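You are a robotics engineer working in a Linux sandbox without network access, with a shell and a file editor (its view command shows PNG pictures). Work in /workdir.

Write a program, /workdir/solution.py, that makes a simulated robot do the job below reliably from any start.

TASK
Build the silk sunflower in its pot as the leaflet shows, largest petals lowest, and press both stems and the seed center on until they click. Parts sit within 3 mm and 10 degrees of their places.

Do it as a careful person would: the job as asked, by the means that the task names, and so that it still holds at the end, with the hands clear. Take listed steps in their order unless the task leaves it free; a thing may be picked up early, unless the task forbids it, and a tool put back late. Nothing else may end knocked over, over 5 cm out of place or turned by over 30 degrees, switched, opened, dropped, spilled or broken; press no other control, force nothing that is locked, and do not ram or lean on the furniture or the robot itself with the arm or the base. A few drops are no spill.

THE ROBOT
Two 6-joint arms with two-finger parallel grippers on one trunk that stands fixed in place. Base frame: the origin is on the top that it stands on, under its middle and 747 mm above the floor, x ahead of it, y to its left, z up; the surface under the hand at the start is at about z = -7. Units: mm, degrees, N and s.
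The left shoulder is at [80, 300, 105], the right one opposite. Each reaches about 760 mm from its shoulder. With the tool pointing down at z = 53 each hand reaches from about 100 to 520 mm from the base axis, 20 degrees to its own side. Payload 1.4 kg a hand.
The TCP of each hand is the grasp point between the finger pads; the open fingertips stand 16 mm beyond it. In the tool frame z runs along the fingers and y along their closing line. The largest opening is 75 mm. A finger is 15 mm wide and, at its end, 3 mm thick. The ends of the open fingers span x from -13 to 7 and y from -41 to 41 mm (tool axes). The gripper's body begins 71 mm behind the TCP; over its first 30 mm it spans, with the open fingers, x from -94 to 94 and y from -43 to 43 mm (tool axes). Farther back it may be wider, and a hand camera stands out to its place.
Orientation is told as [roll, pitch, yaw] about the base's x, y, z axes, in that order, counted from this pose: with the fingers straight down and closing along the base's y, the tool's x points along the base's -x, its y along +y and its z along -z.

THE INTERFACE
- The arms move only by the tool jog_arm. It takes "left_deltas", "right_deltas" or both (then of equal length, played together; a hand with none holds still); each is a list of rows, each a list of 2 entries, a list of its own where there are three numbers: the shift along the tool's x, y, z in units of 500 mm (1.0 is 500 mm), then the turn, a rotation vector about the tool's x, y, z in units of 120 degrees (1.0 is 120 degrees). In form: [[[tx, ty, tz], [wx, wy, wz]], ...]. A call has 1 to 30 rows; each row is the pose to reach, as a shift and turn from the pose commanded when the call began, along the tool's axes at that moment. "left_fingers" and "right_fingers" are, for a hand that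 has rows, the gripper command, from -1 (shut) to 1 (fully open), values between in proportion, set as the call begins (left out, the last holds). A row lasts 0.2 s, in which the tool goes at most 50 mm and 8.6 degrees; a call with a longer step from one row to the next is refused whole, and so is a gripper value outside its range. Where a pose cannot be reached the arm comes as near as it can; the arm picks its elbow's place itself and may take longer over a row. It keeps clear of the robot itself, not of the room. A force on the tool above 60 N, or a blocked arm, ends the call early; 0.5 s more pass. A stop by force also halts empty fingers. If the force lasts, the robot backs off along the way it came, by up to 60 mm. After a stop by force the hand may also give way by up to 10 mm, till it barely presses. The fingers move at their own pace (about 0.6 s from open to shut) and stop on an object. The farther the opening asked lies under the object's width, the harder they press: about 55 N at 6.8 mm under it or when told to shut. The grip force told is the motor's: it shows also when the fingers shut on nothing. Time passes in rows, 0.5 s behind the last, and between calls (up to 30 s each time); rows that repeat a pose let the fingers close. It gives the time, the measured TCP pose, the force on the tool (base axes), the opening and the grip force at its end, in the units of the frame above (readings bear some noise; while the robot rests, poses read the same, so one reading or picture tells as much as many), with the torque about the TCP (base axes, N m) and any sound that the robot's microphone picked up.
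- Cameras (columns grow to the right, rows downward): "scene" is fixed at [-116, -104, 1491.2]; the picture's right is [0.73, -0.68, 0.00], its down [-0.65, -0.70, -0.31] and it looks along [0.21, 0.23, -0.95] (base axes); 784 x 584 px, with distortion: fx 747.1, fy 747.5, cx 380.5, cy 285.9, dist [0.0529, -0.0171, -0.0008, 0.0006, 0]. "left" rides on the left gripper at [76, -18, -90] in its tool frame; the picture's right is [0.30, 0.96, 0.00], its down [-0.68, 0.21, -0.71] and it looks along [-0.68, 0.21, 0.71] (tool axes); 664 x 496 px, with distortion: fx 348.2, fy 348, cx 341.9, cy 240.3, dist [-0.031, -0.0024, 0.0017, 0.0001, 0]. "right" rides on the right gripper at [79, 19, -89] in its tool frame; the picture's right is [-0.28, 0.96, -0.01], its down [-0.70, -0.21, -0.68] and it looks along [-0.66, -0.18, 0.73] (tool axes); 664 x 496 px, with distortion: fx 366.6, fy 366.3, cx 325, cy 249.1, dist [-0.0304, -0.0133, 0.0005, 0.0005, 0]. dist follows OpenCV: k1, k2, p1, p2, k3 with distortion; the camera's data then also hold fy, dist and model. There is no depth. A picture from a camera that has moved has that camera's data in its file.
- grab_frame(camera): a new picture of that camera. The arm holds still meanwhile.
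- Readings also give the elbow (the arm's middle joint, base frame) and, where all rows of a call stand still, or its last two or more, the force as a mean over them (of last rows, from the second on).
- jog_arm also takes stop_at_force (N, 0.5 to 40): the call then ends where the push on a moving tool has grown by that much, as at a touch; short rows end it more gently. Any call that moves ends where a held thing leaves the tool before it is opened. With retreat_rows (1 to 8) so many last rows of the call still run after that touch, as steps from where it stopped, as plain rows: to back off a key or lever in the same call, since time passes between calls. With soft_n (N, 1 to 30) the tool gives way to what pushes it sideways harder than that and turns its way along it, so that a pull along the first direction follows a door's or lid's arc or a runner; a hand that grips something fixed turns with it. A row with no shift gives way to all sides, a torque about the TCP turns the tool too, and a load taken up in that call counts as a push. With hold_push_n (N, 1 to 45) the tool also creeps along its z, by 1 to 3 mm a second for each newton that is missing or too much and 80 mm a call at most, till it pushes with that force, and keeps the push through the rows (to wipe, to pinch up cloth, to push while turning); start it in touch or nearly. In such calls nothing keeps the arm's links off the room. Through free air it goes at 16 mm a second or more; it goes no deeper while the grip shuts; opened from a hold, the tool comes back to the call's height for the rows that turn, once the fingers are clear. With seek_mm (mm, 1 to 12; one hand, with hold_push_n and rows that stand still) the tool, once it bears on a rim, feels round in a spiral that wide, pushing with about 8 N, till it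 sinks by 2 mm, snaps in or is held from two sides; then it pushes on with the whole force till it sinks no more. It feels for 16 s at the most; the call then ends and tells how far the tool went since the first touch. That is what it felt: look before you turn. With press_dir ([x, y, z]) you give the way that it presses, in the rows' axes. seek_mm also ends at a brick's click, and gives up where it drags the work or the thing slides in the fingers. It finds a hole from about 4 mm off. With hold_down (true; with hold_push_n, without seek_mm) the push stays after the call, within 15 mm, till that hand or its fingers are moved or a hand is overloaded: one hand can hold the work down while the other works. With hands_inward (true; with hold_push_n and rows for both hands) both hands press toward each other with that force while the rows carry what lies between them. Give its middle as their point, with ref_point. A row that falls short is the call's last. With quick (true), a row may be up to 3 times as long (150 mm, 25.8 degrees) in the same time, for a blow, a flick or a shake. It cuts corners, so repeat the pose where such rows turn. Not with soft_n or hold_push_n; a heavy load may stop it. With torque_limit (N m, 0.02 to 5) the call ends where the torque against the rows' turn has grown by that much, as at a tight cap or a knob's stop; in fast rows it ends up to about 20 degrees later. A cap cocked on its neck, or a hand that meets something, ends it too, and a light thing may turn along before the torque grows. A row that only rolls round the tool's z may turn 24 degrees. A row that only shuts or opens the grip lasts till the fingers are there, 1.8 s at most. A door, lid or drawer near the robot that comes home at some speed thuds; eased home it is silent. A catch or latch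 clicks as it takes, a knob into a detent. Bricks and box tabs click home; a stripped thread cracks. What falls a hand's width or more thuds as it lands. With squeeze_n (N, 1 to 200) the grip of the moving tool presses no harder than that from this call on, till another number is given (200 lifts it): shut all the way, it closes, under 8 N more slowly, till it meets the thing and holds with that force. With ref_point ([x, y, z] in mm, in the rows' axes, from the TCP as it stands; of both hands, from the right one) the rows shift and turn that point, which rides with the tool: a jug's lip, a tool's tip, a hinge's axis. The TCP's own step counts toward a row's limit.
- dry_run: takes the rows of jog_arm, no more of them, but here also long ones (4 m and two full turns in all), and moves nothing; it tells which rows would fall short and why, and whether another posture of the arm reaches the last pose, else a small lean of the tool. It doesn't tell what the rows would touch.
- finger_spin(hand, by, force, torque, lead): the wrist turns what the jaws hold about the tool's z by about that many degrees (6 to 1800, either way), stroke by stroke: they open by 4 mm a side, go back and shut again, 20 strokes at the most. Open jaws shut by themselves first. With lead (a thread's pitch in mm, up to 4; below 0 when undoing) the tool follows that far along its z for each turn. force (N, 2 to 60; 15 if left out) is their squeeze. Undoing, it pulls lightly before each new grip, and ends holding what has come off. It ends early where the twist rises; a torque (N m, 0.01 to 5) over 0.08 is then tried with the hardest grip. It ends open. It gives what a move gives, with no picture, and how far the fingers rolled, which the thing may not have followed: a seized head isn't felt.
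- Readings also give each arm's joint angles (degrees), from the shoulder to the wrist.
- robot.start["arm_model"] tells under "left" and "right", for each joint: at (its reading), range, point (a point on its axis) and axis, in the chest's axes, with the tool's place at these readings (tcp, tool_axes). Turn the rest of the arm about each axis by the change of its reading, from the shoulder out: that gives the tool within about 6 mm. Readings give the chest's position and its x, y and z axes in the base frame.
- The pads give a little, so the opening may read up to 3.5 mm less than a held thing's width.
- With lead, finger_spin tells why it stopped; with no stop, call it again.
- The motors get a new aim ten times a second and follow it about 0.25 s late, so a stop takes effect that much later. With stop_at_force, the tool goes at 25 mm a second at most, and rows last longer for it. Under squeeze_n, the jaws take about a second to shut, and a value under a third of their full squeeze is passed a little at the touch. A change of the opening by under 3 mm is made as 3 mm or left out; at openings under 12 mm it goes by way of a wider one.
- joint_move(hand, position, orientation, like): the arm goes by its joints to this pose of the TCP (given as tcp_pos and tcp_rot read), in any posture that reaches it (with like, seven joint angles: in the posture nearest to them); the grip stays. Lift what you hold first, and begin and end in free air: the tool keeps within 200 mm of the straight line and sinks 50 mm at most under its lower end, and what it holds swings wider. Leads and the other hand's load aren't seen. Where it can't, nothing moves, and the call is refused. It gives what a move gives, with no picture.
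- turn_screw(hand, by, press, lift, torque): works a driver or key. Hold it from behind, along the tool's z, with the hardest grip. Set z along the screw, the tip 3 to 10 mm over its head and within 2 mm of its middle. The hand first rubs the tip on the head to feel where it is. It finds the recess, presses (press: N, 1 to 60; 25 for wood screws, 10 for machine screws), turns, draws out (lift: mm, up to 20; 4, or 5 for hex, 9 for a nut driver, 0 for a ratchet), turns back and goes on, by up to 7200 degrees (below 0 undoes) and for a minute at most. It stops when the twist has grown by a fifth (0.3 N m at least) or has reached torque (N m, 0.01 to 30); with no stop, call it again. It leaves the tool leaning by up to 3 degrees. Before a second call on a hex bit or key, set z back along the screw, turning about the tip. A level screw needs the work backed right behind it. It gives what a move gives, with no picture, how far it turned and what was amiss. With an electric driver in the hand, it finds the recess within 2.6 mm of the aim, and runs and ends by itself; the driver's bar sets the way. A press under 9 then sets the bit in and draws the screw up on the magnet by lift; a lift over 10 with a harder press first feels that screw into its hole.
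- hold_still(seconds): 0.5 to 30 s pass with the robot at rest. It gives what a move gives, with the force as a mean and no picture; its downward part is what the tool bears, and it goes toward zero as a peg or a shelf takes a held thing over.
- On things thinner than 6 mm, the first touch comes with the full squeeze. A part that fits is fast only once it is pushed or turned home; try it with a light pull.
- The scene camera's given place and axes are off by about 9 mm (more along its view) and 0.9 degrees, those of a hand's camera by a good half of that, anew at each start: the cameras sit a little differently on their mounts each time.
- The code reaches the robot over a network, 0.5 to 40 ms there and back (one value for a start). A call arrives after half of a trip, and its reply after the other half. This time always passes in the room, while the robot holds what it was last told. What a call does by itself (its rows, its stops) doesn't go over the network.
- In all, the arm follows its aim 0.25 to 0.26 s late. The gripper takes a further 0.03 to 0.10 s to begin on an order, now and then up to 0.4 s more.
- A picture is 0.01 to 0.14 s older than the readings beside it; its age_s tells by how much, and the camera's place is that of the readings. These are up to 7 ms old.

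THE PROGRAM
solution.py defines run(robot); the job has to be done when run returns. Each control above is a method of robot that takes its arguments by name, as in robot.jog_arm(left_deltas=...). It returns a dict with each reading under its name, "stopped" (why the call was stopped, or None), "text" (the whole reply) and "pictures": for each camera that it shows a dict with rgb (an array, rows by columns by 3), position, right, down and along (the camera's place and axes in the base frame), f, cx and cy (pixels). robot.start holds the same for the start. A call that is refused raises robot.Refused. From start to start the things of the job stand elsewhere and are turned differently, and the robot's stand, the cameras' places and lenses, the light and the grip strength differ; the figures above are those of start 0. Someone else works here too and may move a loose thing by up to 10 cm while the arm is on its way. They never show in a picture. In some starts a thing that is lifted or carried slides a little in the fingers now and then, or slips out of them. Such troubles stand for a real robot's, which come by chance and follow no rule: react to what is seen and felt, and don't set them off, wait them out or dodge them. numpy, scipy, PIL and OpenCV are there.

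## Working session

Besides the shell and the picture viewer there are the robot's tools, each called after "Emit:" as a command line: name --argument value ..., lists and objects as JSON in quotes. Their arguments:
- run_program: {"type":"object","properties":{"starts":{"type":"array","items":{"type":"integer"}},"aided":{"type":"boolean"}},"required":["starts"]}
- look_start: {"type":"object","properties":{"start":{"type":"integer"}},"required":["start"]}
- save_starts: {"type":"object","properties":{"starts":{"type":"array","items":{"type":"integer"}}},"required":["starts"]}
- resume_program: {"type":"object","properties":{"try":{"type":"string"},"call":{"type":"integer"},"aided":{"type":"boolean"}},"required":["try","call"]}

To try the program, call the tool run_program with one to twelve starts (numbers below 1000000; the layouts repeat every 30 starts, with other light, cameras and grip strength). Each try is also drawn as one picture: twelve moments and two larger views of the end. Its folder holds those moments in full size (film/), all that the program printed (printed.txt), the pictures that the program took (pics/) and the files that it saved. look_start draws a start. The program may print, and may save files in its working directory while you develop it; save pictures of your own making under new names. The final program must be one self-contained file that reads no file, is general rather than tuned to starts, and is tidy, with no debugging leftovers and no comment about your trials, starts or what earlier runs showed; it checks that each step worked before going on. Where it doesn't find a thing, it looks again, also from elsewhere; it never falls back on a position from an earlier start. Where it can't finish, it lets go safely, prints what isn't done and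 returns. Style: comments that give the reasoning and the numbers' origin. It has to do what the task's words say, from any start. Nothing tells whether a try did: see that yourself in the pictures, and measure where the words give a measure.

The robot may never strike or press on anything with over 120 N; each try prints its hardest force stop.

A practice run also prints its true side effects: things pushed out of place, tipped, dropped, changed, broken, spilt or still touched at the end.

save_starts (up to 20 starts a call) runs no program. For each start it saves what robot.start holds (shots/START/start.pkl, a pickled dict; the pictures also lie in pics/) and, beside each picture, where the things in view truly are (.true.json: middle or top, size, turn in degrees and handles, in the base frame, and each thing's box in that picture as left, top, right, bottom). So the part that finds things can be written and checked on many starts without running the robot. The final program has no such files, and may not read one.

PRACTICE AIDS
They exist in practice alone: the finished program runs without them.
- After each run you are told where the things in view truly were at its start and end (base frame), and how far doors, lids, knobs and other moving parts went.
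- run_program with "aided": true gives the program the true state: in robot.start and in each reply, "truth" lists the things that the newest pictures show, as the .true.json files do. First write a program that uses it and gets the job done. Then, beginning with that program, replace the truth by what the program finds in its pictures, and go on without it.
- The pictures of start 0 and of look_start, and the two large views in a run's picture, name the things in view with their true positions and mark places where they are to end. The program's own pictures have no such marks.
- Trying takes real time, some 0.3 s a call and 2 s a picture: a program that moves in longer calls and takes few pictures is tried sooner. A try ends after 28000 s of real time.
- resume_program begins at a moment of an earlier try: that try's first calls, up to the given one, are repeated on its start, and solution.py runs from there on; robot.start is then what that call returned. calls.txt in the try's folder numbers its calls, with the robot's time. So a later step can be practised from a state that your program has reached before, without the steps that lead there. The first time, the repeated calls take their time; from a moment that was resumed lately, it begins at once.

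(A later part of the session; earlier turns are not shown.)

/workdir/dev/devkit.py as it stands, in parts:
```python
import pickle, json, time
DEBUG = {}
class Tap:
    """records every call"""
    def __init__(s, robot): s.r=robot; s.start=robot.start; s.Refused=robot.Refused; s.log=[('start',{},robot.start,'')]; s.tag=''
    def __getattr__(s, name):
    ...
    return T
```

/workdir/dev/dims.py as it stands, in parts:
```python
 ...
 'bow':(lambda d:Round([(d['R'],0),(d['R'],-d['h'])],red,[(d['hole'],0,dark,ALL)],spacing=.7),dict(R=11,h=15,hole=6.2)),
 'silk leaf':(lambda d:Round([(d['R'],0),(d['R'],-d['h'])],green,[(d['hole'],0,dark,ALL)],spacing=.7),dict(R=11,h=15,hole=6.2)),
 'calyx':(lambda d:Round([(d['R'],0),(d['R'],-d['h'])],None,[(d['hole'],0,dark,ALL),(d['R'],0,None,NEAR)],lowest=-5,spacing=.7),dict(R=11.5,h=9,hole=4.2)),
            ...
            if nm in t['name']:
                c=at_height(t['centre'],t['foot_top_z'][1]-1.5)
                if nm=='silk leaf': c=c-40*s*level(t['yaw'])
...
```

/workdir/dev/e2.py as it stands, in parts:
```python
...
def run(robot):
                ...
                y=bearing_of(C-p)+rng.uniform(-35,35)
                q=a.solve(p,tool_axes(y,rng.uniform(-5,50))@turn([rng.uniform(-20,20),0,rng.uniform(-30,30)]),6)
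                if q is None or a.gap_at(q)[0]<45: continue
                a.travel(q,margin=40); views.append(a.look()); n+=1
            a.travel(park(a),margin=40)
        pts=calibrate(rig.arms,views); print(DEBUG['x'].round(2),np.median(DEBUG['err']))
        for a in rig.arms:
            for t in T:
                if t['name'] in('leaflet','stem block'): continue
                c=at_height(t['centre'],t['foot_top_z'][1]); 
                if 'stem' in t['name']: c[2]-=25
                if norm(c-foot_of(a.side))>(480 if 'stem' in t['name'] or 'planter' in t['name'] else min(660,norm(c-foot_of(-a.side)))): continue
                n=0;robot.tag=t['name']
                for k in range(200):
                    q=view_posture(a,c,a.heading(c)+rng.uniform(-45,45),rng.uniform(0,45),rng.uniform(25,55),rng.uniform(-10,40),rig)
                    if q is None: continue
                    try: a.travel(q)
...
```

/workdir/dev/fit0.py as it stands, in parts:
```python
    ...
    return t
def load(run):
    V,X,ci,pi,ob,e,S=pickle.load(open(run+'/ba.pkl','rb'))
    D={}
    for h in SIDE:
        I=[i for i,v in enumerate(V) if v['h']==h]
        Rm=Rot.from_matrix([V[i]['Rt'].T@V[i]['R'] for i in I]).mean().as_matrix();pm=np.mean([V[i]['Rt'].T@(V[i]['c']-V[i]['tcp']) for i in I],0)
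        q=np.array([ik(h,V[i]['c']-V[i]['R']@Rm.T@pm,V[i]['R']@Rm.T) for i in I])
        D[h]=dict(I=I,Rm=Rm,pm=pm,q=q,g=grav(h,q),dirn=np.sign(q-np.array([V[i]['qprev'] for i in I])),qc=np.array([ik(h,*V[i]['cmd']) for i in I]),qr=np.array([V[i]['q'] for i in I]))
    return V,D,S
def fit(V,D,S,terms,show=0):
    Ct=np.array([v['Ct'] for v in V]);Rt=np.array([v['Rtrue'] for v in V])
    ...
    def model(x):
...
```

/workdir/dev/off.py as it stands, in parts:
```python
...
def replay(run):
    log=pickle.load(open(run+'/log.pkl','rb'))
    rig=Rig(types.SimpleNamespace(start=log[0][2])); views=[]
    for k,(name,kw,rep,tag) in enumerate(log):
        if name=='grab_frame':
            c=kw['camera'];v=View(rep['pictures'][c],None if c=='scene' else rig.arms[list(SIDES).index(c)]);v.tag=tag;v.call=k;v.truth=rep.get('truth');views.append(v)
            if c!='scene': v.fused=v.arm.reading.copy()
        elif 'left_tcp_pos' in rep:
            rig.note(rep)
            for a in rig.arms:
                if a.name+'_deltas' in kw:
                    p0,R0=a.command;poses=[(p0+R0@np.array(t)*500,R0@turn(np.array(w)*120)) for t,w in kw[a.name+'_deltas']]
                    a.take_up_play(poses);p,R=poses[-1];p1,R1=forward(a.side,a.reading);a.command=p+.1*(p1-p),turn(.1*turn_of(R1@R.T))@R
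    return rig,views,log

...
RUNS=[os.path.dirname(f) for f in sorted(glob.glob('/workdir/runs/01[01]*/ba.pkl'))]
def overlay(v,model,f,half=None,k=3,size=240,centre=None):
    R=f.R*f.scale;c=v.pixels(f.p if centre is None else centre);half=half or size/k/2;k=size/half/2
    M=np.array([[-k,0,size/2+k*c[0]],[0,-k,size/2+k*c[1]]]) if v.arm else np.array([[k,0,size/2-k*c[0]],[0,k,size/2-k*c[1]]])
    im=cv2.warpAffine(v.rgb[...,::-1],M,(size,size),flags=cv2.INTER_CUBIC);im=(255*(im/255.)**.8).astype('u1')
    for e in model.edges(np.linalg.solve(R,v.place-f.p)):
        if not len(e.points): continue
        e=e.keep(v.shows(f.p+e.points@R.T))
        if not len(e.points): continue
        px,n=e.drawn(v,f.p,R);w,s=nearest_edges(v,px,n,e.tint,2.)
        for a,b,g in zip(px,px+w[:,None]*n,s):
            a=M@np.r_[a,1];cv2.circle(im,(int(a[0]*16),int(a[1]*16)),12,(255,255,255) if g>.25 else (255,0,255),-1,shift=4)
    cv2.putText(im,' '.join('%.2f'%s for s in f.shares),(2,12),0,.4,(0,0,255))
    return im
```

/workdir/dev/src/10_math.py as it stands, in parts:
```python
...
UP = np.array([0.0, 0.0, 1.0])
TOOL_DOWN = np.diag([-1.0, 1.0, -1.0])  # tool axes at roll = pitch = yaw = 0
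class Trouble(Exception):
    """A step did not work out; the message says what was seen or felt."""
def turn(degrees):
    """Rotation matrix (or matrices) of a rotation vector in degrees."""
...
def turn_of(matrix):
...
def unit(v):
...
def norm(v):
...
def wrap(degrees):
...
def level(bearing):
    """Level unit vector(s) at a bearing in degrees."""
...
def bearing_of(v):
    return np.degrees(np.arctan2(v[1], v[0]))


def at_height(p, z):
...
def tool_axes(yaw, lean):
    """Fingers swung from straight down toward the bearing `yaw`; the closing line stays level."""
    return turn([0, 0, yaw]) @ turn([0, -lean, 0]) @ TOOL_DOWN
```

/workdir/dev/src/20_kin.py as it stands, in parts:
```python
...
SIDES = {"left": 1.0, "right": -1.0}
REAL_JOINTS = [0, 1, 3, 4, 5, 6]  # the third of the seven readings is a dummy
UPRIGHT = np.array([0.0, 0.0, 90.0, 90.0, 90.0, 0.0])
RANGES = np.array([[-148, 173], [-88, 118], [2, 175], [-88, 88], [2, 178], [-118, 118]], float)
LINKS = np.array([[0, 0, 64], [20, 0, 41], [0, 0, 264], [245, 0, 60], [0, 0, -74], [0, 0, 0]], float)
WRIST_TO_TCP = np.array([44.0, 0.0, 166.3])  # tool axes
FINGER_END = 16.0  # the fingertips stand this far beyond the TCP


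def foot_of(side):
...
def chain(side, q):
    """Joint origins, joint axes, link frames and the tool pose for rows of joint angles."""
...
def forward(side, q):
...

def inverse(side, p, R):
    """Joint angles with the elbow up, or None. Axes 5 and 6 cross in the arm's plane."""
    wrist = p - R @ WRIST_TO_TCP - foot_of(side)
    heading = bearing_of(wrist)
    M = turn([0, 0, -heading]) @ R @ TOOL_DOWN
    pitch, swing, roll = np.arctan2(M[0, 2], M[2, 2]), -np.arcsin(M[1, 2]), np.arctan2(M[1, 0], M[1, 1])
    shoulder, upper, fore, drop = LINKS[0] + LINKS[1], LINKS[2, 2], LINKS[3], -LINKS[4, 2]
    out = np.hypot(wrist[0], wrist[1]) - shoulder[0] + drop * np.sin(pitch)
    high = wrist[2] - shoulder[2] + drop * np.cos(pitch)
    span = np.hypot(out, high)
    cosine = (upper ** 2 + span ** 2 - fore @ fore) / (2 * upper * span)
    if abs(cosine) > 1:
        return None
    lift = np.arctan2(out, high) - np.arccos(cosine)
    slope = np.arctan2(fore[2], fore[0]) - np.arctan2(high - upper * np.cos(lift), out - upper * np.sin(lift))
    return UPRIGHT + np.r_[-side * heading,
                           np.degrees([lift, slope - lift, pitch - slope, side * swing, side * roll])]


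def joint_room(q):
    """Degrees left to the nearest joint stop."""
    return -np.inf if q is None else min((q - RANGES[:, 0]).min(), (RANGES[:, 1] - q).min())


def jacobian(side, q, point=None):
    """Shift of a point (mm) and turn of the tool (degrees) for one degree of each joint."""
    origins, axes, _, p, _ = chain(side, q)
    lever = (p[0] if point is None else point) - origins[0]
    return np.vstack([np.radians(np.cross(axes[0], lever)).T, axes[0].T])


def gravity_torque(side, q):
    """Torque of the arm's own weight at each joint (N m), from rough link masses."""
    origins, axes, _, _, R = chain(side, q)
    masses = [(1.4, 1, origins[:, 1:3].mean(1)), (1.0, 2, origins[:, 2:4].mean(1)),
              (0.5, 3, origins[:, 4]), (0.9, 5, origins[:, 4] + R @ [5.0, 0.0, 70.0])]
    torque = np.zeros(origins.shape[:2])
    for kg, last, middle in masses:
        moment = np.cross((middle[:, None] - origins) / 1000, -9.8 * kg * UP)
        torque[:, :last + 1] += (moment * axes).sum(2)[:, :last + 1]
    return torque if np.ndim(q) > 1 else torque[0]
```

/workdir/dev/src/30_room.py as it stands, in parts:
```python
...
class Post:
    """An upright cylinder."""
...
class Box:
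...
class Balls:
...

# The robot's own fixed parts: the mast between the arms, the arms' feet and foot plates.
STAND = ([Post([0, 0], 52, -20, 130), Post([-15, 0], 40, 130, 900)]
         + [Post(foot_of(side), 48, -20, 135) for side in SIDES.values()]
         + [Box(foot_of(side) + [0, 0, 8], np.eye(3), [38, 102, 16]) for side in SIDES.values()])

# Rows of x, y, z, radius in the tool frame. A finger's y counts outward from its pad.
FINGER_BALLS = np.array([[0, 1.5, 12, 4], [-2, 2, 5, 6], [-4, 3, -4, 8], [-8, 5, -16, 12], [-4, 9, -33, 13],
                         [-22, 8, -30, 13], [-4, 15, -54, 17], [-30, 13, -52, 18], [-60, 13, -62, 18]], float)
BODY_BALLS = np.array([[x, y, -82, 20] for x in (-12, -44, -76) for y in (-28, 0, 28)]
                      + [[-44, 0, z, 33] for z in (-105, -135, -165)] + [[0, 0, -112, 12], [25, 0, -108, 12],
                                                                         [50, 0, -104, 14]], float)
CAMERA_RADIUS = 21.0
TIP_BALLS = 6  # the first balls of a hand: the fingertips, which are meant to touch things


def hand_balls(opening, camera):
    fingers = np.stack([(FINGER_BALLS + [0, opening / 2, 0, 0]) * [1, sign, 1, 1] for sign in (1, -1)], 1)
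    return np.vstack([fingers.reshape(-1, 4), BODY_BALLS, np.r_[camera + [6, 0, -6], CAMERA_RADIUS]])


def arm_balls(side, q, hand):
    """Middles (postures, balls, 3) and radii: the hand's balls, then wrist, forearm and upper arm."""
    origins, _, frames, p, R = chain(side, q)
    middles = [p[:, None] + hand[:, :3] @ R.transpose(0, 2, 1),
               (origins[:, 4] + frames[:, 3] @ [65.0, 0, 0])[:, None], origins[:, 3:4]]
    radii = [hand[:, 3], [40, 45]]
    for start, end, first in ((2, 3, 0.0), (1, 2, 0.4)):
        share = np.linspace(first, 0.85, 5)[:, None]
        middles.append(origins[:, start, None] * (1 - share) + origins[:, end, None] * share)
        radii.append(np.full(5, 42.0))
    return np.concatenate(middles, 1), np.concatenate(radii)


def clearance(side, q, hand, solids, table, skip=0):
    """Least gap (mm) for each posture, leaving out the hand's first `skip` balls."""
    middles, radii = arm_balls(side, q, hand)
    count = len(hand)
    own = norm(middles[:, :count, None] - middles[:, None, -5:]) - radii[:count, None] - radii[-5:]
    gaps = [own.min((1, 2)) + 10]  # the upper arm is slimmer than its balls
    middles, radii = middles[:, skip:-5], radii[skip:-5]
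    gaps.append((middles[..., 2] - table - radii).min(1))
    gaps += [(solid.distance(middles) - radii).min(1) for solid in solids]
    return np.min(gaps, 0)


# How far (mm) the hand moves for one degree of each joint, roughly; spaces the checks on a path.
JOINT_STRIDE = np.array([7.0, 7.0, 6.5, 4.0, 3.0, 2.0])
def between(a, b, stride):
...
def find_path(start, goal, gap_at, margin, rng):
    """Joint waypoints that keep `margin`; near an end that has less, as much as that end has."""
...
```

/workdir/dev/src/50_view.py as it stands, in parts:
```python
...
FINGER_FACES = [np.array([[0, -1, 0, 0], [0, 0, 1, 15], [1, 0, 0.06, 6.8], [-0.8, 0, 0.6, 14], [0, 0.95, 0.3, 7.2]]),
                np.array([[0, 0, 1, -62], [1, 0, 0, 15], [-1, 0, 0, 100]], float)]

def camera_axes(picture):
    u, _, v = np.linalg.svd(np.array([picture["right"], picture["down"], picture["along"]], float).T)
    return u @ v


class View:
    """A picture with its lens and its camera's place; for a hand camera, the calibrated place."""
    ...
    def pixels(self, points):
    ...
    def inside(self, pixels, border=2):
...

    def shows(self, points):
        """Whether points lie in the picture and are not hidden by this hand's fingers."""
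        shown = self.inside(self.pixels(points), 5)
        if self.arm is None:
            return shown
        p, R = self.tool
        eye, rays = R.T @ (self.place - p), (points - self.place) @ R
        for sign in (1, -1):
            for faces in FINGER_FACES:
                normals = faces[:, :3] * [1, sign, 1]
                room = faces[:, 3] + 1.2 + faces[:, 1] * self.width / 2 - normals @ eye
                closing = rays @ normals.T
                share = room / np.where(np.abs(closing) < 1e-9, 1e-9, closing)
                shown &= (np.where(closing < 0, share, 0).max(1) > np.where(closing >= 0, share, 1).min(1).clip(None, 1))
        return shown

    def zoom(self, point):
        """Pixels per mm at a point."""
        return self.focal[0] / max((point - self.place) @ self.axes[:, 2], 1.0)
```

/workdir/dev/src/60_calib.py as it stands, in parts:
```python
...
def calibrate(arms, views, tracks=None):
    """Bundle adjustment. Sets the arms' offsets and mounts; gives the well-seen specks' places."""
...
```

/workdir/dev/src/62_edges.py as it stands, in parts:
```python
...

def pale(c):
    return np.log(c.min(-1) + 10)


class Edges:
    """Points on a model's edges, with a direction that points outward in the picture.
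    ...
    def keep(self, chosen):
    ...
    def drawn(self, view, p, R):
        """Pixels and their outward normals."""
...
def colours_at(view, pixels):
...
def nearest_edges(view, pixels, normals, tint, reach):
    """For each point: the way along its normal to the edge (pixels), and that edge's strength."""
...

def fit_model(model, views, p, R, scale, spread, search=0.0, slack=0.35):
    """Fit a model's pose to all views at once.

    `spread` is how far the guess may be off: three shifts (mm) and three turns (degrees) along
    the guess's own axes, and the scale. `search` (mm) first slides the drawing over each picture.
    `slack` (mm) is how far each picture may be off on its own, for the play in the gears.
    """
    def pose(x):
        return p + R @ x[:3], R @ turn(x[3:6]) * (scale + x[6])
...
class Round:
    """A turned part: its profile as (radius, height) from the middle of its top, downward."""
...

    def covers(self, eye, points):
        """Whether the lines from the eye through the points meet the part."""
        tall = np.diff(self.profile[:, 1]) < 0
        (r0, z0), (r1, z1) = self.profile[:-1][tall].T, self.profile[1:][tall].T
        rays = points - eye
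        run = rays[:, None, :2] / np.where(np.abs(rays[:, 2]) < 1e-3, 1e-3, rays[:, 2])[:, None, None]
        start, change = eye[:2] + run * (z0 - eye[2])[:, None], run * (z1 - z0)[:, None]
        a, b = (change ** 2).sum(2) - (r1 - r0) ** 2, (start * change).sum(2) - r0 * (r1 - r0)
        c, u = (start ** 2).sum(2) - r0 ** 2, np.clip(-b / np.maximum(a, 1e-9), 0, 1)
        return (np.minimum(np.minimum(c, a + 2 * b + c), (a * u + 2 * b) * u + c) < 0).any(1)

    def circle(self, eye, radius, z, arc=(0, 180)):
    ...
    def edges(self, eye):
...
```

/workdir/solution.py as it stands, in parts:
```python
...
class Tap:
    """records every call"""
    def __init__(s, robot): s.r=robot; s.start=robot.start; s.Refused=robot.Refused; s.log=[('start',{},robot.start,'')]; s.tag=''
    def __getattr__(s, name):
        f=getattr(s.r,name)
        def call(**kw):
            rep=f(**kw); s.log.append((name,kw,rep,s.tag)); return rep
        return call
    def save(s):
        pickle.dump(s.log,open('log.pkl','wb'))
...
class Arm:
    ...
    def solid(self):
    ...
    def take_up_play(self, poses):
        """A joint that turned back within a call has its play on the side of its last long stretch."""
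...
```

```bash
cd /workdir && cat > dev/t.py <<'E'
exec(open('/workdir/dev/off.py').read())
K=np.radians([80,80,80,10,10,10.])
for z in (75,160,205,222):
  for r in (130,180,250,320,400,470,540,600):
    P=np.array([60+r,300,z]);best=[]
    for lean in range(0,61,5):
      for yaw in range(0,121,10):
        R=tool_axes(yaw,lean);p=P-R[:,2]*15
        q=inverse(1.,p,R)
        if joint_room(q)<4 or joint_room(inverse(1.,p+25*UP,R))<4 or q[2]<22: continue
        d=-jacobian(1.,q,P)[2]*np.degrees(1)/1000/K
        F=min(np.where(d>0,(RANGES[:,1]-1-q)/np.maximum(d,1e-9),(RANGES[:,0]+1-q)/np.minimum(d,-1e-9)));best.append((int(min(F,45)),-round(abs(d).max()*38),lean,yaw))
    best.sort(reverse=True);print(z,r,best[:3],'| yaw0',[b for b in best if b[3]==0][:2])
E
python3 dev/t.py
```

```text
75 130 [(45, -6, 5, 60), (45, -6, 5, 50), (45, -6, 5, 40)] | yaw0 [(45, -6, 5, 0), (45, -7, 15, 0)]
75 180 [(45, -6, 20, 100), (45, -6, 5, 60), (45, -6, 5, 50)] | yaw0 [(45, -6, 5, 0), (45, -7, 10, 0)]
75 250 [(45, -6, 20, 100), (45, -6, 5, 60), (45, -6, 5, 50)] | yaw0 [(45, -6, 5, 0), (45, -7, 15, 0)]
75 320 [(45, -8, 25, 100), (45, -8, 25, 90), (45, -8, 25, 80)] | yaw0 [(45, -8, 15, 0), (45, -8, 10, 0)]
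75 400 [(45, -10, 30, 60), (45, -10, 25, 80), (45, -10, 25, 70)] | yaw0 [(45, -10, 20, 0), (45, -10, 15, 0)]
75 470 [(45, -12, 30, 70), (45, -12, 30, 60), (45, -12, 30, 50)] | yaw0 [(45, -12, 20, 0), (45, -12, 15, 0)]
75 540 [(45, -14, 35, 50), (45, -14, 30, 40), (45, -15, 25, 10)] | yaw0 [(45, -15, 25, 0), (45, -19, 30, 0)]
75 600 [(45, -23, 55, 50), (45, -24, 60, 50), (45, -24, 45, 40)] | yaw0 [(45, -28, 40, 0), (45, -33, 45, 0)]
160 130 [(22, -15, 25, 0), (21, -14, 25, 10), (21, -19, 30, 10)] | yaw0 [(22, -15, 25, 0), (21, -19, 30, 0)]
160 180 [(45, -7, 15, 20), (45, -7, 15, 10), (45, -7, 15, 0)] | yaw0 [(45, -7, 15, 0), (45, -10, 20, 0)]
160 250 [(45, -7, 25, 60), (45, -7, 20, 50), (45, -7, 15, 40)] | yaw0 [(45, -7, 15, 0), (45, -7, 10, 0)]
160 320 [(45, -8, 25, 60), (45, -8, 20, 50), (45, -8, 20, 40)] | yaw0 [(45, -8, 15, 0), (45, -10, 20, 0)]
160 400 [(45, -10, 25, 50), (45, -10, 20, 40), (45, -10, 20, 30)] | yaw0 [(45, -10, 20, 0), (45, -15, 25, 0)]
160 470 [(45, -16, 40, 50), (45, -17, 35, 40), (45, -17, 30, 30)] | yaw0 [(45, -19, 30, 0), (45, -24, 35, 0)]
160 540 [(45, -20, 50, 50), (45, -22, 55, 50), (45, -23, 60, 50)] | yaw0 [(45, -28, 40, 0), (45, -33, 45, 0)]
160 600 [(45, -31, 60, 40), (45, -34, 55, 30), (45, -34, 50, 20)] | yaw0 [(45, -36, 50, 0), (45, -40, 55, 0)]
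205 130 [(17, -40, 55, 0), (16, -36, 50, 0), (14, -33, 45, 0)] | yaw0 [(17, -40, 55, 0), (16, -36, 50, 0)]
205 180 [(30, -25, 60, 20), (30, -37, 60, 10), (29, -43, 60, 0)] | yaw0 [(29, -43, 60, 0), (28, -40, 55, 0)]
205 250 [(45, -22, 55, 40), (45, -24, 60, 40), (45, -25, 55, 50)] | yaw0 [(42, -43, 60, 0), (41, -40, 55, 0)]
205 320 [(45, -18, 45, 50), (45, -20, 45, 40), (45, -21, 50, 50)] | yaw0 [(45, -28, 40, 0), (45, -33, 45, 0)]
205 400 [(45, -17, 45, 50), (45, -19, 50, 50), (45, -21, 55, 50)] | yaw0 [(45, -24, 35, 0), (45, -28, 40, 0)]
205 470 [(45, -21, 55, 50), (45, -22, 60, 50), (45, -25, 50, 40)] | yaw0 [(45, -28, 40, 0), (45, -33, 45, 0)]
205 540 [(45, -23, 60, 50), (45, -28, 55, 40), (45, -30, 60, 40)] | yaw0 [(45, -36, 50, 0), (45, -40, 55, 0)]
205 600 [(45, -36, 60, 30), (45, -37, 55, 20), (45, -39, 55, 10)] | yaw0 [(45, -40, 55, 0), (45, -43, 60, 0)]
222 130 [(16, -40, 55, 0), (14, -36, 50, 0), (12, -33, 45, 0)] | yaw0 [(16, -40, 55, 0), (14, -36, 50, 0)]
222 180 [(28, -37, 60, 10), (27, -43, 60, 0), (26, -25, 60, 20)] | yaw0 [(27, -43, 60, 0), (26, -40, 55, 0)]
222 250 [(45, -24, 60, 40), (45, -27, 60, 30), (44, -35, 60, 20)] | yaw0 [(39, -43, 60, 0), (38, -40, 55, 0)]
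222 320 [(45, -22, 50, 40), (45, -23, 55, 50), (45, -23, 55, 40)] | yaw0 [(45, -36, 50, 0), (45, -40, 55, 0)]
222 400 [(45, -19, 50, 50), (45, -21, 55, 50), (45, -23, 60, 50)] | yaw0 [(45, -33, 45, 0), (45, -36, 50, 0)]
222 470 [(45, -21, 55, 50), (45, -22, 60, 50), (45, -25, 50, 40)] | yaw0 [(45, -33, 45, 0), (45, -36, 50, 0)]
222 540 [(45, -30, 60, 40), (45, -33, 55, 30), (45, -36, 60, 30)] | yaw0 [(45, -36, 50, 0), (45, -40, 55, 0)]
222 600 [(45, -36, 60, 30), (45, -40, 60, 20), (45, -43, 60, 10)] | yaw0 [(45, -43, 60, 0), (42, -40, 55, 0)]
```

```bash
cd /workdir && python3 - <<'E'
p='dev/src/10_math.py';s=open(p).read()
s=s.replace("return np.degrees(np.arctan2(v[1], v[0]))","return np.degrees(np.arctan2(v[..., 1], v[..., 0]))")
s=s.replace('''    return turn([0, 0, yaw]) @ turn([0, -lean, 0]) @ TOOL_DOWN
''','''    return turn(np.multiply.outer(yaw, UP)) @ turn(np.multiply.outer(lean, [0, -1, 0])) @ TOOL_DOWN


def swing(a, b):
    """The shortest turn that takes the unit vector a to b."""
    axis = np.cross(a, b)
    return turn(unit(axis) * np.degrees(np.arctan2(norm(axis), a @ b)))
''')
open(p,'w').write(s)
p='dev/src/20_kin.py';s=open(p).read()
a=s.index("def inverse(");b=s.index("def jacobian(")
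s=s[:a]+'''def inverse(side, p, R):
    """Joint angles with the elbow up; NaN where out of reach. Axes 5 and 6 cross in the arm's plane."""
    wrist = p - R @ WRIST_TO_TCP - foot_of(side)
    heading = bearing_of(wrist)
    M = turn(np.multiply.outer(-heading, UP)) @ R @ TOOL_DOWN
    pitch, roll = np.arctan2(M[..., 0, 2], M[..., 2, 2]), np.arctan2(M[..., 1, 0], M[..., 1, 1])
    sideways = -np.arcsin(np.clip(M[..., 1, 2], -1, 1))
    shoulder, upper, fore, drop = LINKS[0] + LINKS[1], LINKS[2, 2], LINKS[3], -LINKS[4, 2]
    out = norm(wrist[..., :2]) - shoulder[0] + drop * np.sin(pitch)
    high = wrist[..., 2] - shoulder[2] + drop * np.cos(pitch)
    span = np.hypot(out, high)
    cosine = (upper ** 2 + span ** 2 - fore @ fore) / (2 * upper * span)
    lift = np.arctan2(out, high) - np.arccos(np.where(np.abs(cosine) <= 1, cosine, np.nan))
    slope = np.arctan2(fore[2], fore[0]) - np.arctan2(high - upper * np.cos(lift), out - upper * np.sin(lift))
    angles = [-side * np.radians(heading), lift, slope - lift, pitch - slope, side * sideways, side * roll]
    return UPRIGHT + np.degrees(np.stack(angles, -1))


def joint_room(q):
    """Degrees left to the nearest joint stop; below zero where the posture is out of reach."""
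    return np.nan_to_num(np.minimum(q - RANGES[:, 0], RANGES[:, 1] - q).min(-1), nan=-999.0)


'''+s[b:]
a=s.index("def jacobian(");b=s.index("def gravity_torque(")
s=s[:a]+'''def jacobian(side, q):
    """Shift of the TCP (mm) and turn of the tool (degrees) for one degree of each joint."""
    origins, axes, _, p, _ = chain(side, q)
    return np.vstack([np.radians(np.cross(axes[0], p[0] - origins[0])).T, axes[0].T])


def push_offsets(side, q, spot, force):
    """How far (degrees) the motors must aim past q for the tool point `spot` to push with `force`."""
    origins, axes, _, p, R = chain(side, q)
    moment = np.cross(((p + (R @ spot[..., None])[..., 0])[:, None] - origins) / 1000, force)
    return np.degrees((moment * axes).sum(2) / STIFFNESS).reshape(np.shape(q))


'''+s[b:]
s=s.replace("FINGER_END = 16.0  # the fingertips stand this far beyond the TCP\n","STIFFNESS = np.array([80.0, 80, 80, 10, 10, 10])  # N m per radian, from the torque told against the lag\n")
s=s.replace("[[-148, 173], [-88, 118], [2, 175],","[[-148, 173], [-88, 118], [16, 175],").replace("LINKS = np.array(","# The elbow's range is cut where the arm is fully stretched.\nLINKS = np.array(") if False else s.replace("[[-148, 173], [-88, 118], [2, 175],","[[-148, 173], [-88, 118], [18, 175],")
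open(p,'w').write(s)

p='dev/src/30_room.py';s=open(p).read()
a=s.index("# The robot's own fixed parts");b=s.index("def arm_balls(")
s=s[:a]+'''# The robot's own fixed parts: the mast between the arms, the arms' feet and foot plates.
STAND = ([Post([0, 0], 62, -20, 130), Post([-15, 0], 50, 130, 900)]
         + [Post(foot_of(side), 48, -20, 135) for side in SIDES.values()]
         + [Box(foot_of(side) + [0, 0, 8], np.eye(3), [38, 102, 16]) for side in SIDES.values()])

# Rows of x, y, z, radius in the tool frame, read off pictures of one hand taken by the other.
# A finger's y counts outward from its pad. The fingertips have to come close to things, so their
# balls are SAFE_GAP smaller than they are.
SAFE_GAP = 7.0
FINGER_BALLS = np.array([[0, 1.5, 11, -3], [-2, 2, 4, 0], [-5, 3, -5, 3], [-10, 5, -18, 10], [-3, 9, -33, 12],
                         [-28, 8, -30, 13], [-4, 15, -54, 17], [-32, 13, -52, 18], [-60, 12, -56, 17],
                         [-88, 10, -58, 14]], float)
BODY_BALLS = np.array([[x, y, -78, 20] for x in (-10, -44, -80) for y in (-28, 0, 28)]
                      + [[-44, 0, z, 33] for z in (-105, -135, -165)]
                      + [[x, 0, -118 + x / 10, 12] for x in (0, 25, 50)], float)
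CAMERA_BALL = np.array([5.0, 0.0, -16.0, 19.0])  # the housing, from the told place of the lens


def hand_balls(opening, camera):
    fingers = [(FINGER_BALLS + [0, opening / 2, 0, 0]) * [1, sign, 1, 1] for sign in (1, -1)]
    return np.vstack([CAMERA_BALL + [*camera, 0], *fingers, BODY_BALLS])


'''+s[b:]
a=s.index("def clearance(");b=s.index("# How far (mm) the hand moves")
s=s[:a]+'''def clearance(side, q, hand, solids, table):
    """Least gap (mm) for each posture."""
    middles, radii = arm_balls(side, q, hand)
    count = len(hand)
    own = norm(middles[:, :count, None] - middles[:, None, -5:]) - radii[:count, None] - radii[-5:]
    middles, radii = middles[:, :-5], radii[:-5]
    gaps = [own.min((1, 2)) + 10,  # the upper arm is slimmer than its balls
            # The robot's own guard stops it well before the camera meets the shoulder.
            Post(foot_of(side), 85, 60, 170).distance(middles[:, 0]) - radii[0],
            (middles[..., 2] - table - radii).min(1)]
    return np.min(gaps + [(solid.distance(middles) - radii).min(1) for solid in solids], 0)


'''+s[b:]
open(p,'w').write(s)
E
cat > dev/src/40_arm.py <<'E'
# ---------------------------------------------------------------------------------------------
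# One arm: what its readings mean, and how to bring it somewhere.
# ---------------------------------------------------------------------------------------------
# A link lies at its motor's reading plus an offset (new at each start), a sag under the arm's
# weight and half the gear play behind the last motion. These numbers come from camera fits.
SAG = np.array([0.0, 0.046, 0.055, 0.29, 0.87, 1.0])  # degrees per N m
PLAY = np.array([0.135, 0.015, 0.0, 0.0, 0.06, 0.035])  # degrees; weight holds joints 2 to 4 to one side
FOOT_TILT = np.array([0.0, -1.05, 0.0])  # the first joint's axis leans back against the table
FULL_OPENING = 75.0
ROW_MM, ROW_DEGREES = 32.0, 7.0  # well under the limits of 50 mm and 8.6 degrees
TOUCH_LAG = 1.8  # degrees; friction alone leaves a joint up to 1.3 behind, so this is a push of 2 to 4 N


class Arm:
    def __init__(self, rig, name):
        self.rig, self.name, self.side = rig, name, SIDES[name]
        self.foot = foot_of(self.side)
        self.offset, self.sag, self.play = np.zeros(6), SAG.copy(), np.zeros(6)
        self.tilt = turn(FOOT_TILT)
        self.reading = None
        self.opening = FULL_OPENING  # as last ordered
        self.held = None  # a Thing in the tool frame
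        self.note(rig.robot.start)
        self.command = p, R = forward(self.side, self.reading)
        picture = rig.robot.start["pictures"][name]
        self.told_mount = R.T @ (picture["position"] - p), R.T @ camera_axes(picture)
        self.mount = self.told_mount
        # At rest the arm is folded up and swung outward, clear of the other one's work.
        self.rest = inverse(self.side, self.foot + 230 * level(60 * self.side) + 230 * UP,
                            tool_axes(60 * self.side, 30))

    def note(self, reply):
        """Merge the rounded pose and joint readings, and follow the play in the gears."""
        name = self.name
        q = np.array(reply[name + "_joint angles"], float)[REAL_JOINTS]
        p, R = forward(self.side, q)
        told = Rotation.from_euler("xyz", reply[name + "_tcp_rot"], degrees=True).as_matrix() @ TOOL_DOWN
        misfit = np.r_[reply[name + "_tcp_pos"] - p, turn_of(told @ R.T), np.zeros(6)]
        q = q + np.linalg.lstsq(np.vstack([jacobian(self.side, q), np.eye(6)]), misfit, rcond=None)[0]
        if self.reading is not None:
            self.play = np.clip(self.play - (q - self.reading), -PLAY, PLAY)
        self.reading = q
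        self.force = np.array(reply.get(name + "_mean force", reply[name + "_force"]), float)
        self.width = float(reply[name + "_gripper_width"])

    def true_joints(self, reading, play=0.0):
        return reading + self.offset + self.sag * gravity_torque(self.side, reading) + play

    def reading_for(self, q):
        return 2 * q - self.true_joints(q)

    def pose_at(self, q):
        p, R = forward(self.side, q)
        return (p - self.foot) @ self.tilt.T + self.foot, self.tilt @ R

    @property
    def q(self):
        return self.true_joints(self.reading, self.play)

    @property
    def pose(self):
        return self.pose_at(self.q)

    @property
    def lag(self):
        return inverse(self.side, *self.command) - self.reading

    def point(self, spot):
        p, R = self.pose
        return p + R @ spot

    def solve(self, p, R):
        """True joint angles for tool poses, and the degrees that the motors have left to a stop."""
        q = inverse(self.side, (p - self.foot) @ self.tilt + self.foot, self.tilt.T @ R)
        q = np.where(np.isnan(q), -360.0, q)
        return q, joint_room(self.reading_for(q))

    def reach(self, p, R):
        q, room = self.solve(p, R)
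        if np.min(room) < 0.3:
            raise Trouble("a pose is out of the %s arm's reach" % self.name)
        return q

    def heading(self, point):
        return bearing_of(point - self.foot)

    def load(self):
        return np.zeros((0, 4)) if self.held is None else self.held.balls()

    def hand(self, opening=0.0):
        return np.vstack([hand_balls(max(self.width, self.opening, opening), self.told_mount[0]), self.load()])

    def gaps(self, q, hand, without=()):
        return clearance(self.side, q, hand, self.rig.solids(self, without), self.rig.table)

    def send(self, poses, opening=None, **options):
        """Command tool poses as the motors read them, 30 rows at most."""
        p0, R0 = self.command
        rows = [[(R0.T @ (p - p0) / 500).tolist(), (turn_of(R0.T @ R) / 120).tolist()] for p, R in poses]
        if opening is not None:
            self.opening = min(opening, FULL_OPENING)
            options[self.name + "_fingers"] = 2 * self.opening / FULL_OPENING - 1
        reply = self.rig.note(self.rig.robot.jog_arm(**{self.name + "_deltas": rows}, **options))
        if reply["stopped"] or "out of reach" in reply["text"]:
            self.command = forward(self.side, self.reading)
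            raise Trouble("the %s arm fell short (%s)" % (self.name, reply["stopped"] or "out of reach"))
        self.command = poses[-1]
        # A joint that turned back within the call has its play on the side of its last long stretch.
        joints = inverse(self.side, *map(np.array, zip(*poses)))
        for q in joints:
            self.play = np.where(np.abs(joints[-1] - q) > 1.5, PLAY * np.sign(q - joints[-1]), self.play)

    def drive(self, corners, speed=1.0, opening=None):
        """Go through motor postures, easing in and out, and come to rest."""
        corners = [inverse(self.side, *self.command), *corners]
        fine = np.vstack([between(a, b, 3) for a, b in zip(corners, corners[1:])])
        p, R = forward(self.side, fine)
        turned = norm(turn_of(R[1:] @ R[:-1].transpose(0, 2, 1)))
        effort = np.r_[0, np.cumsum(np.maximum(norm(np.diff(p, axis=0)) / ROW_MM, turned / ROW_DEGREES))] / speed
        pace = np.r_[0.35, 0.8, np.ones(max(int(np.ceil(effort[-1] - 2.15)), 0)), 0.75, 0.25, 0.0]
        marks = np.cumsum(pace) / pace.sum() * effort[-1]
        poses = list(zip(*forward(self.side, np.stack([np.interp(marks, effort, joint) for joint in fine.T], 1))))
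        for first in range(0, len(poses), 30):
            self.send(poses[first:first + 30], opening if first == 0 else None)

    def travel(self, q, opening=None, margin=25.0, without=()):
        """Go to a true posture round whatever is in the way."""
        hand = self.hand(opening or 0.0)
        path = find_path(self.q, q, lambda x: self.gaps(x, hand, without), margin, self.rig.rng)
        self.drive([self.reading_for(q) for q in path], 1.0 if self.held is None else 0.7, opening)
        # Friction leaves the tool to either side of its command, so over many free moves the
        # readings also tell where the command lies.
        (p, R), (p1, R1) = self.command, forward(self.side, self.reading)
        self.command = p + 0.1 * (p1 - p), turn(0.1 * turn_of(R1 @ R.T)) @ R

    def line(self, p, R=None, speed=0.4, opening=None):
        """Go straight to a true tool pose."""
        p0, R0 = self.pose
        turning = np.zeros(3) if R is None else turn_of(R @ R0.T)
        shares = np.linspace(0, 1, int(max(norm(p - p0) / 10, norm(turning) / 5)) + 2)[1:, None]
        self.drive(self.reading_for(self.reach(p0 + shares * (p - p0), turn(shares * turning) @ R0)), speed, opening)

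    def nudge(self, shift):
        p, R = self.pose_at(self.true_joints(inverse(self.side, *self.command)))
        self.send([forward(self.side, self.reading_for(self.reach(p + shift, R)))])

    def centre(self, spot, goal, within=0.45):
        """Bring the tool point `spot` over the goal. The joints stick and slip, so it takes tries."""
        for attempt in range(14):
            error = goal - self.point(spot)
            if norm(error[:2]) < within + 0.03 * attempt and abs(error[2]) < 2.0:
                return
            self.nudge(error * [0.7, 0.7, 0.4])

    def creep(self, spot, goal, step=2.0, slack=0.0):
        """Move `spot` straight down or up to the goal, steering by the readings; False if it is held up.

        Errors under `slack` are let be: once a part is on its peg, the peg knows better.
        """
        way = np.sign(goal[2] - self.point(spot)[2])
        for _ in range(int(abs(goal[2] - self.point(spot)[2]) / step) + 25):
            error = goal - self.point(spot)
            if way * error[2] < 0.6:
                return True
            if np.abs(self.lag).max() > TOUCH_LAG:
                break
            aside = error[:2] * 0.7 * max(1 - slack / max(norm(error[:2]), 1e-6), 0)
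            self.nudge(np.r_[np.clip(aside, -2, 2), way * np.clip(0.6 * way * error[2], 0.8, step)])
        return False

    def relax(self):
        """Take the push off: command the place where the tool is."""
        self.drive([self.reading], 0.4)

    def fingers(self, opening, squeeze=None):
        self.send([self.command] * 7, opening, **({} if squeeze is None else {"squeeze_n": squeeze}))

    def look(self):
        return View(self.rig.robot.grab_frame(camera=self.name)["pictures"][self.name], self)


E
python3 - <<'E'
p='/workdir/dev/src/50_view.py';s=open(p).read()
a=s.index("    def shows(");b=s.index("    def zoom(")
s=s[:a]+'''    def shows(self, points):
        """Whether points lie in the picture and are not hidden by this hand's fingers."""
        shown = self.inside(self.pixels(points), 5)
        if self.arm is not None:
            p, R = self.tool
            shown &= ~behind_fingers(self.arm.mount[0], (points - p) @ R, self.width)
        return shown

'''+s[b:]
s=s.replace('''def camera_axes(picture):''','''def behind_fingers(eye, points, opening, margin=1.2):
    """Whether the fingers cut the lines from the eye to the points (all in the tool frame)."""
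    hidden = np.zeros(points.shape[:-1], bool)
    for sign in (1, -1):
        for faces in FINGER_FACES:
            normals = faces[:, :3] * [1, sign, 1]
            closing = (points - eye) @ normals.T + 1e-9
            share = (faces[:, 3] + margin + faces[:, 1] * opening / 2 - normals @ eye) / closing
            enter, leave = np.where(closing < 0, share, 0).max(-1), np.where(closing > 0, share, 1).min(-1)
            hidden |= np.maximum(enter, 0) < np.minimum(leave, 1)
    return hidden


def camera_axes(picture):''')
open(p,'w').write(s)
p='/workdir/dev/src/62_edges.py';s=open(p).read()
s=s.replace('''    def covers(self, eye, points):''','''    def above(self, lowest):
        return Round(self.profile, self.tint, self.rims, max(lowest, self.lowest), self.spacing)

    def covers(self, eye, points):''')
s=s.replace('''def pale(c):
    return np.log(c.min(-1) + 10)


''','')
open(p,'w').write(s)
E
cat > dev/src/64_parts.py <<'E'


# ---------------------------------------------------------------------------------------------
# The parts. Sizes were measured in close pictures and hold for a pot 100 mm wide; the whole kit
# is scaled by one factor, which is measured on the pot. A part's frame has its origin in the
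# middle of its top (of the collar or hub, where it has one).
# ---------------------------------------------------------------------------------------------
class Kind:
    def __init__(self, name, model, tall, length, body, width=0.0, depth=0.0, grips=None, marks=None):
        self.name, self.model = name, model
        self.tall = tall  # its top over the table, as it waits
        self.length = length  # from its top to its bottom, along its axis
        self.body = np.array(body, float)  # upright cylinders round it: x, y, radius, low, high
        self.width, self.depth = width, depth  # where it is gripped: diameter, and fingertips below its top
        self.grips = grips  # allowed bearings of the fingers against its own x; None if it is round
        self.marks = marks  # points on it and beside it that tell which way it faces
        self.reach = (norm(self.body[:, :2]) + self.body[:, 2]).max()


def marks_along(points, aside):
    """Points on a part (weight 1) and beside it (weight -1), for both its mirror halves."""
    on = np.array(points, float)
    marks = np.vstack([np.c_[on, np.ones(len(on))], np.c_[on + aside, -np.ones(len(on))]])
    return marks


ROUND, NEAR_SIDE, FAR_SIDE = (0, 180), (0, 65), (110, 180)


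def collar(tint):
    return Round([(11.4, 0), (11.4, -15.2)], tint, [(6.15, 0, dark, ROUND)], spacing=0.7)


HUB = Round([(11.4, 0), (11.4, -9.8)], None, [(4.1, 0, dark, ROUND), (11.4, 0, None, NEAR_SIDE)], spacing=0.7)
POT = Kind("pot", Round([(50, 0), (50, -12)], None, [(46, 0, green, NEAR_SIDE), (45.7, -3, green, FAR_SIDE),
                                                     (10.1, -0.2, pure_green, ROUND)], -6, 2.0),
           66.7, 66.7, [[0, 0, 50, -66.7, 0]])
# The stems are gripped just over their shoulders, so that they cannot slide up under the press.
LOWER = Kind("lower stem", Round([(2.5, 0), (3.8, -2), (3.8, -13.6), (5.65, -15.6), (5.65, -61), (8.5, -61),
                                  (8.5, -67), (4.7, -67), (4.7, -93), (3.2, -95.3)], green),
             101.0, 95.3, [[0, 0, 8.5, -95.3, 0]], 11.3, 58.0)
UPPER = Kind("upper stem", Round([(2.5, 0), (3.7, -2), (3.7, -54), (7.6, -54), (7.6, -90)], green),
             95.7, 90.0, [[0, 0, 7.6, -90, 0]], 7.4, 51.0)
# The bow's x runs along the loop that is on the right when its tails point at the viewer. It is
# gripped between the loops and above the tails.
BOW = Kind("bow", collar(red), 15.2, 15.2, [[0, -6, 45, -15.2, 0]], 22.8, 8.0, [-10, 0, 10, 170, 180, 190],
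           np.vstack([marks_along([[s * (3 + 19 * u), -11 - 30 * u, -10 - 4.5 * u] for u in np.linspace(0.3, 0.9, 7)]
                                  + [[s * x, 0, -8] for x in (15, 18, 42)], [side * 7, side * s * 6, 0])
                      for s in (1, -1) for side in (1, -1)]))
LEAF = Kind("leaf", collar(green), 15.2, 15.2, [[0, 0, 12, -15.2, 0], [48, 0, 28, -15.2, 0], [75, 0, 17, -15.2, -4]],
            22.8, 11.0, [k + half for half in (0, 180) for k in range(-40, 41, 10)],
            np.vstack([marks_along([[x, s * (y - 3), z] for x, y, z in ((35, 23, -5), (40, 25.5, -5), (46, 26.5, -5.5),
                                                                       (53, 25, -6.5), (60, 22, -7.5), (68, 17.5, -9),
                                                                       (75, 13, -11), (83, 7, -13))], [0, s * 6, 0])
                       for s in (1, -1)]))
CALYX = Kind("calyx", HUB.above(-5), 9.7, 9.5, [[0, 0, 43, -12, -4], [0, 0, 12, -10, 0]], 22.8, 7.0)
LARGE = Kind("large petal ring", HUB, 12.6, 11.4, [[0, 0, 74, -16, -4], [0, 0, 12, -11, 0]], 22.8, 7.5)
MIDDLE = Kind("middle petal ring", HUB, 13.1, 11.4, [[0, 0, 63, -16, -4], [0, 0, 12, -11, 0]], 22.8, 7.5)
SMALL = Kind("small petal ring", HUB, 11.7, 11.4, [[0, 0, 50, -16, -4], [0, 0, 12, -11, 0]], 22.8, 7.5)
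SEED = Kind("seed center", Round([(15.3, 0), (21.2, -2), (24.4, -6.5), (24.7, -19.9)], dark, spacing=1.5),
            20.0, 20.0, [[0, 0, 25, -20, 0]], 49.4, 15.0)
RINGS, STEMS = (LARGE, MIDDLE, SMALL), (LOWER, UPPER)


class Thing:
    """A part and where it is, in the base frame or in a tool frame."""

    def __init__(self, kind, p, R, scale):
        self.kind, self.p, self.R, self.scale = kind, p, R, scale
        self.shown = kind.tall - 35.0 if kind in STEMS else kind.length + 1  # how much of it is in sight
        self.lean = 1.5 if kind in STEMS else 0.4  # how far off upright it may stand, degrees

    def moved(self, p, R):
        """The same thing, seen from a frame in which its present frame has the pose p, R."""
        return Thing(self.kind, p + R @ self.p, R @ self.R, self.scale)

    @property
    def facing(self):
        return bearing_of(self.R[:, 0])

    def on_axis(self, below):
        return self.p - below * self.scale * self.R[:, 2]

    def solids(self):
        return [Post(self.p + self.R @ [x, y, 0], radius, self.p[2] + low, self.p[2] + high)
                for x, y, radius, low, high in self.kind.body * self.scale]

    def balls(self):
        balls = []
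        for x, y, radius, low, high in self.kind.body * self.scale:
            size = min(radius, 9.0)
            for z in np.linspace(low + size, high - size, int((high - low) / 12)) if high - low > 24 else [(low + high) / 2]:
                for out in np.arange(radius - size, -0.1, -2 * size):
                    balls += [[*(np.array([x, y, z]) + out * level(a)), size]
                              for a in np.linspace(0, 360, int(3 * out / size) + 1, endpoint=False)]
        balls = np.array(balls)
        return np.c_[self.p + balls[:, :3] @ self.R.T, balls[:, 3]]


E
cat > dev/src/70_rig.py <<'E'
class Rig:
    """Both arms and what is known of the table."""

    def __init__(self, robot):
        self.robot, self.rng = robot, np.random.default_rng(0)
        self.table, self.scale = 0.0, 1.0
        self.fixed = {}  # solids to keep clear of, by name
        self.loose = []  # the parts that still wait
        self.flower = []  # the pot and the parts on it, from the bottom up
        self.clicks = 0
        self.arms = []
        self.arms = [Arm(self, name) for name in SIDES]

    def note(self, reply):
        for arm in self.arms:
            arm.note(reply)
        self.clicks += "click" in reply["text"]
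        return reply

    def other(self, arm):
        return self.arms[1 - self.arms.index(arm)]

    def use(self, arm):
        """One arm works at a time; the other one rests."""
        other = self.other(arm)
        if norm((other.q - other.rest) * JOINT_STRIDE) > 50:
            other.travel(other.rest)
        return arm

    def solids(self, arm, without=()):
        other = self.other(arm)
        middles, radii = arm_balls(other.side, other.rest, hand_balls(FULL_OPENING, other.told_mount[0]))
        return (STAND + [Balls(middles[0], radii + 12)] + list(self.fixed.values())
                + [solid for thing in self.loose + self.flower if thing not in without for solid in thing.solids()])

    def scene(self):
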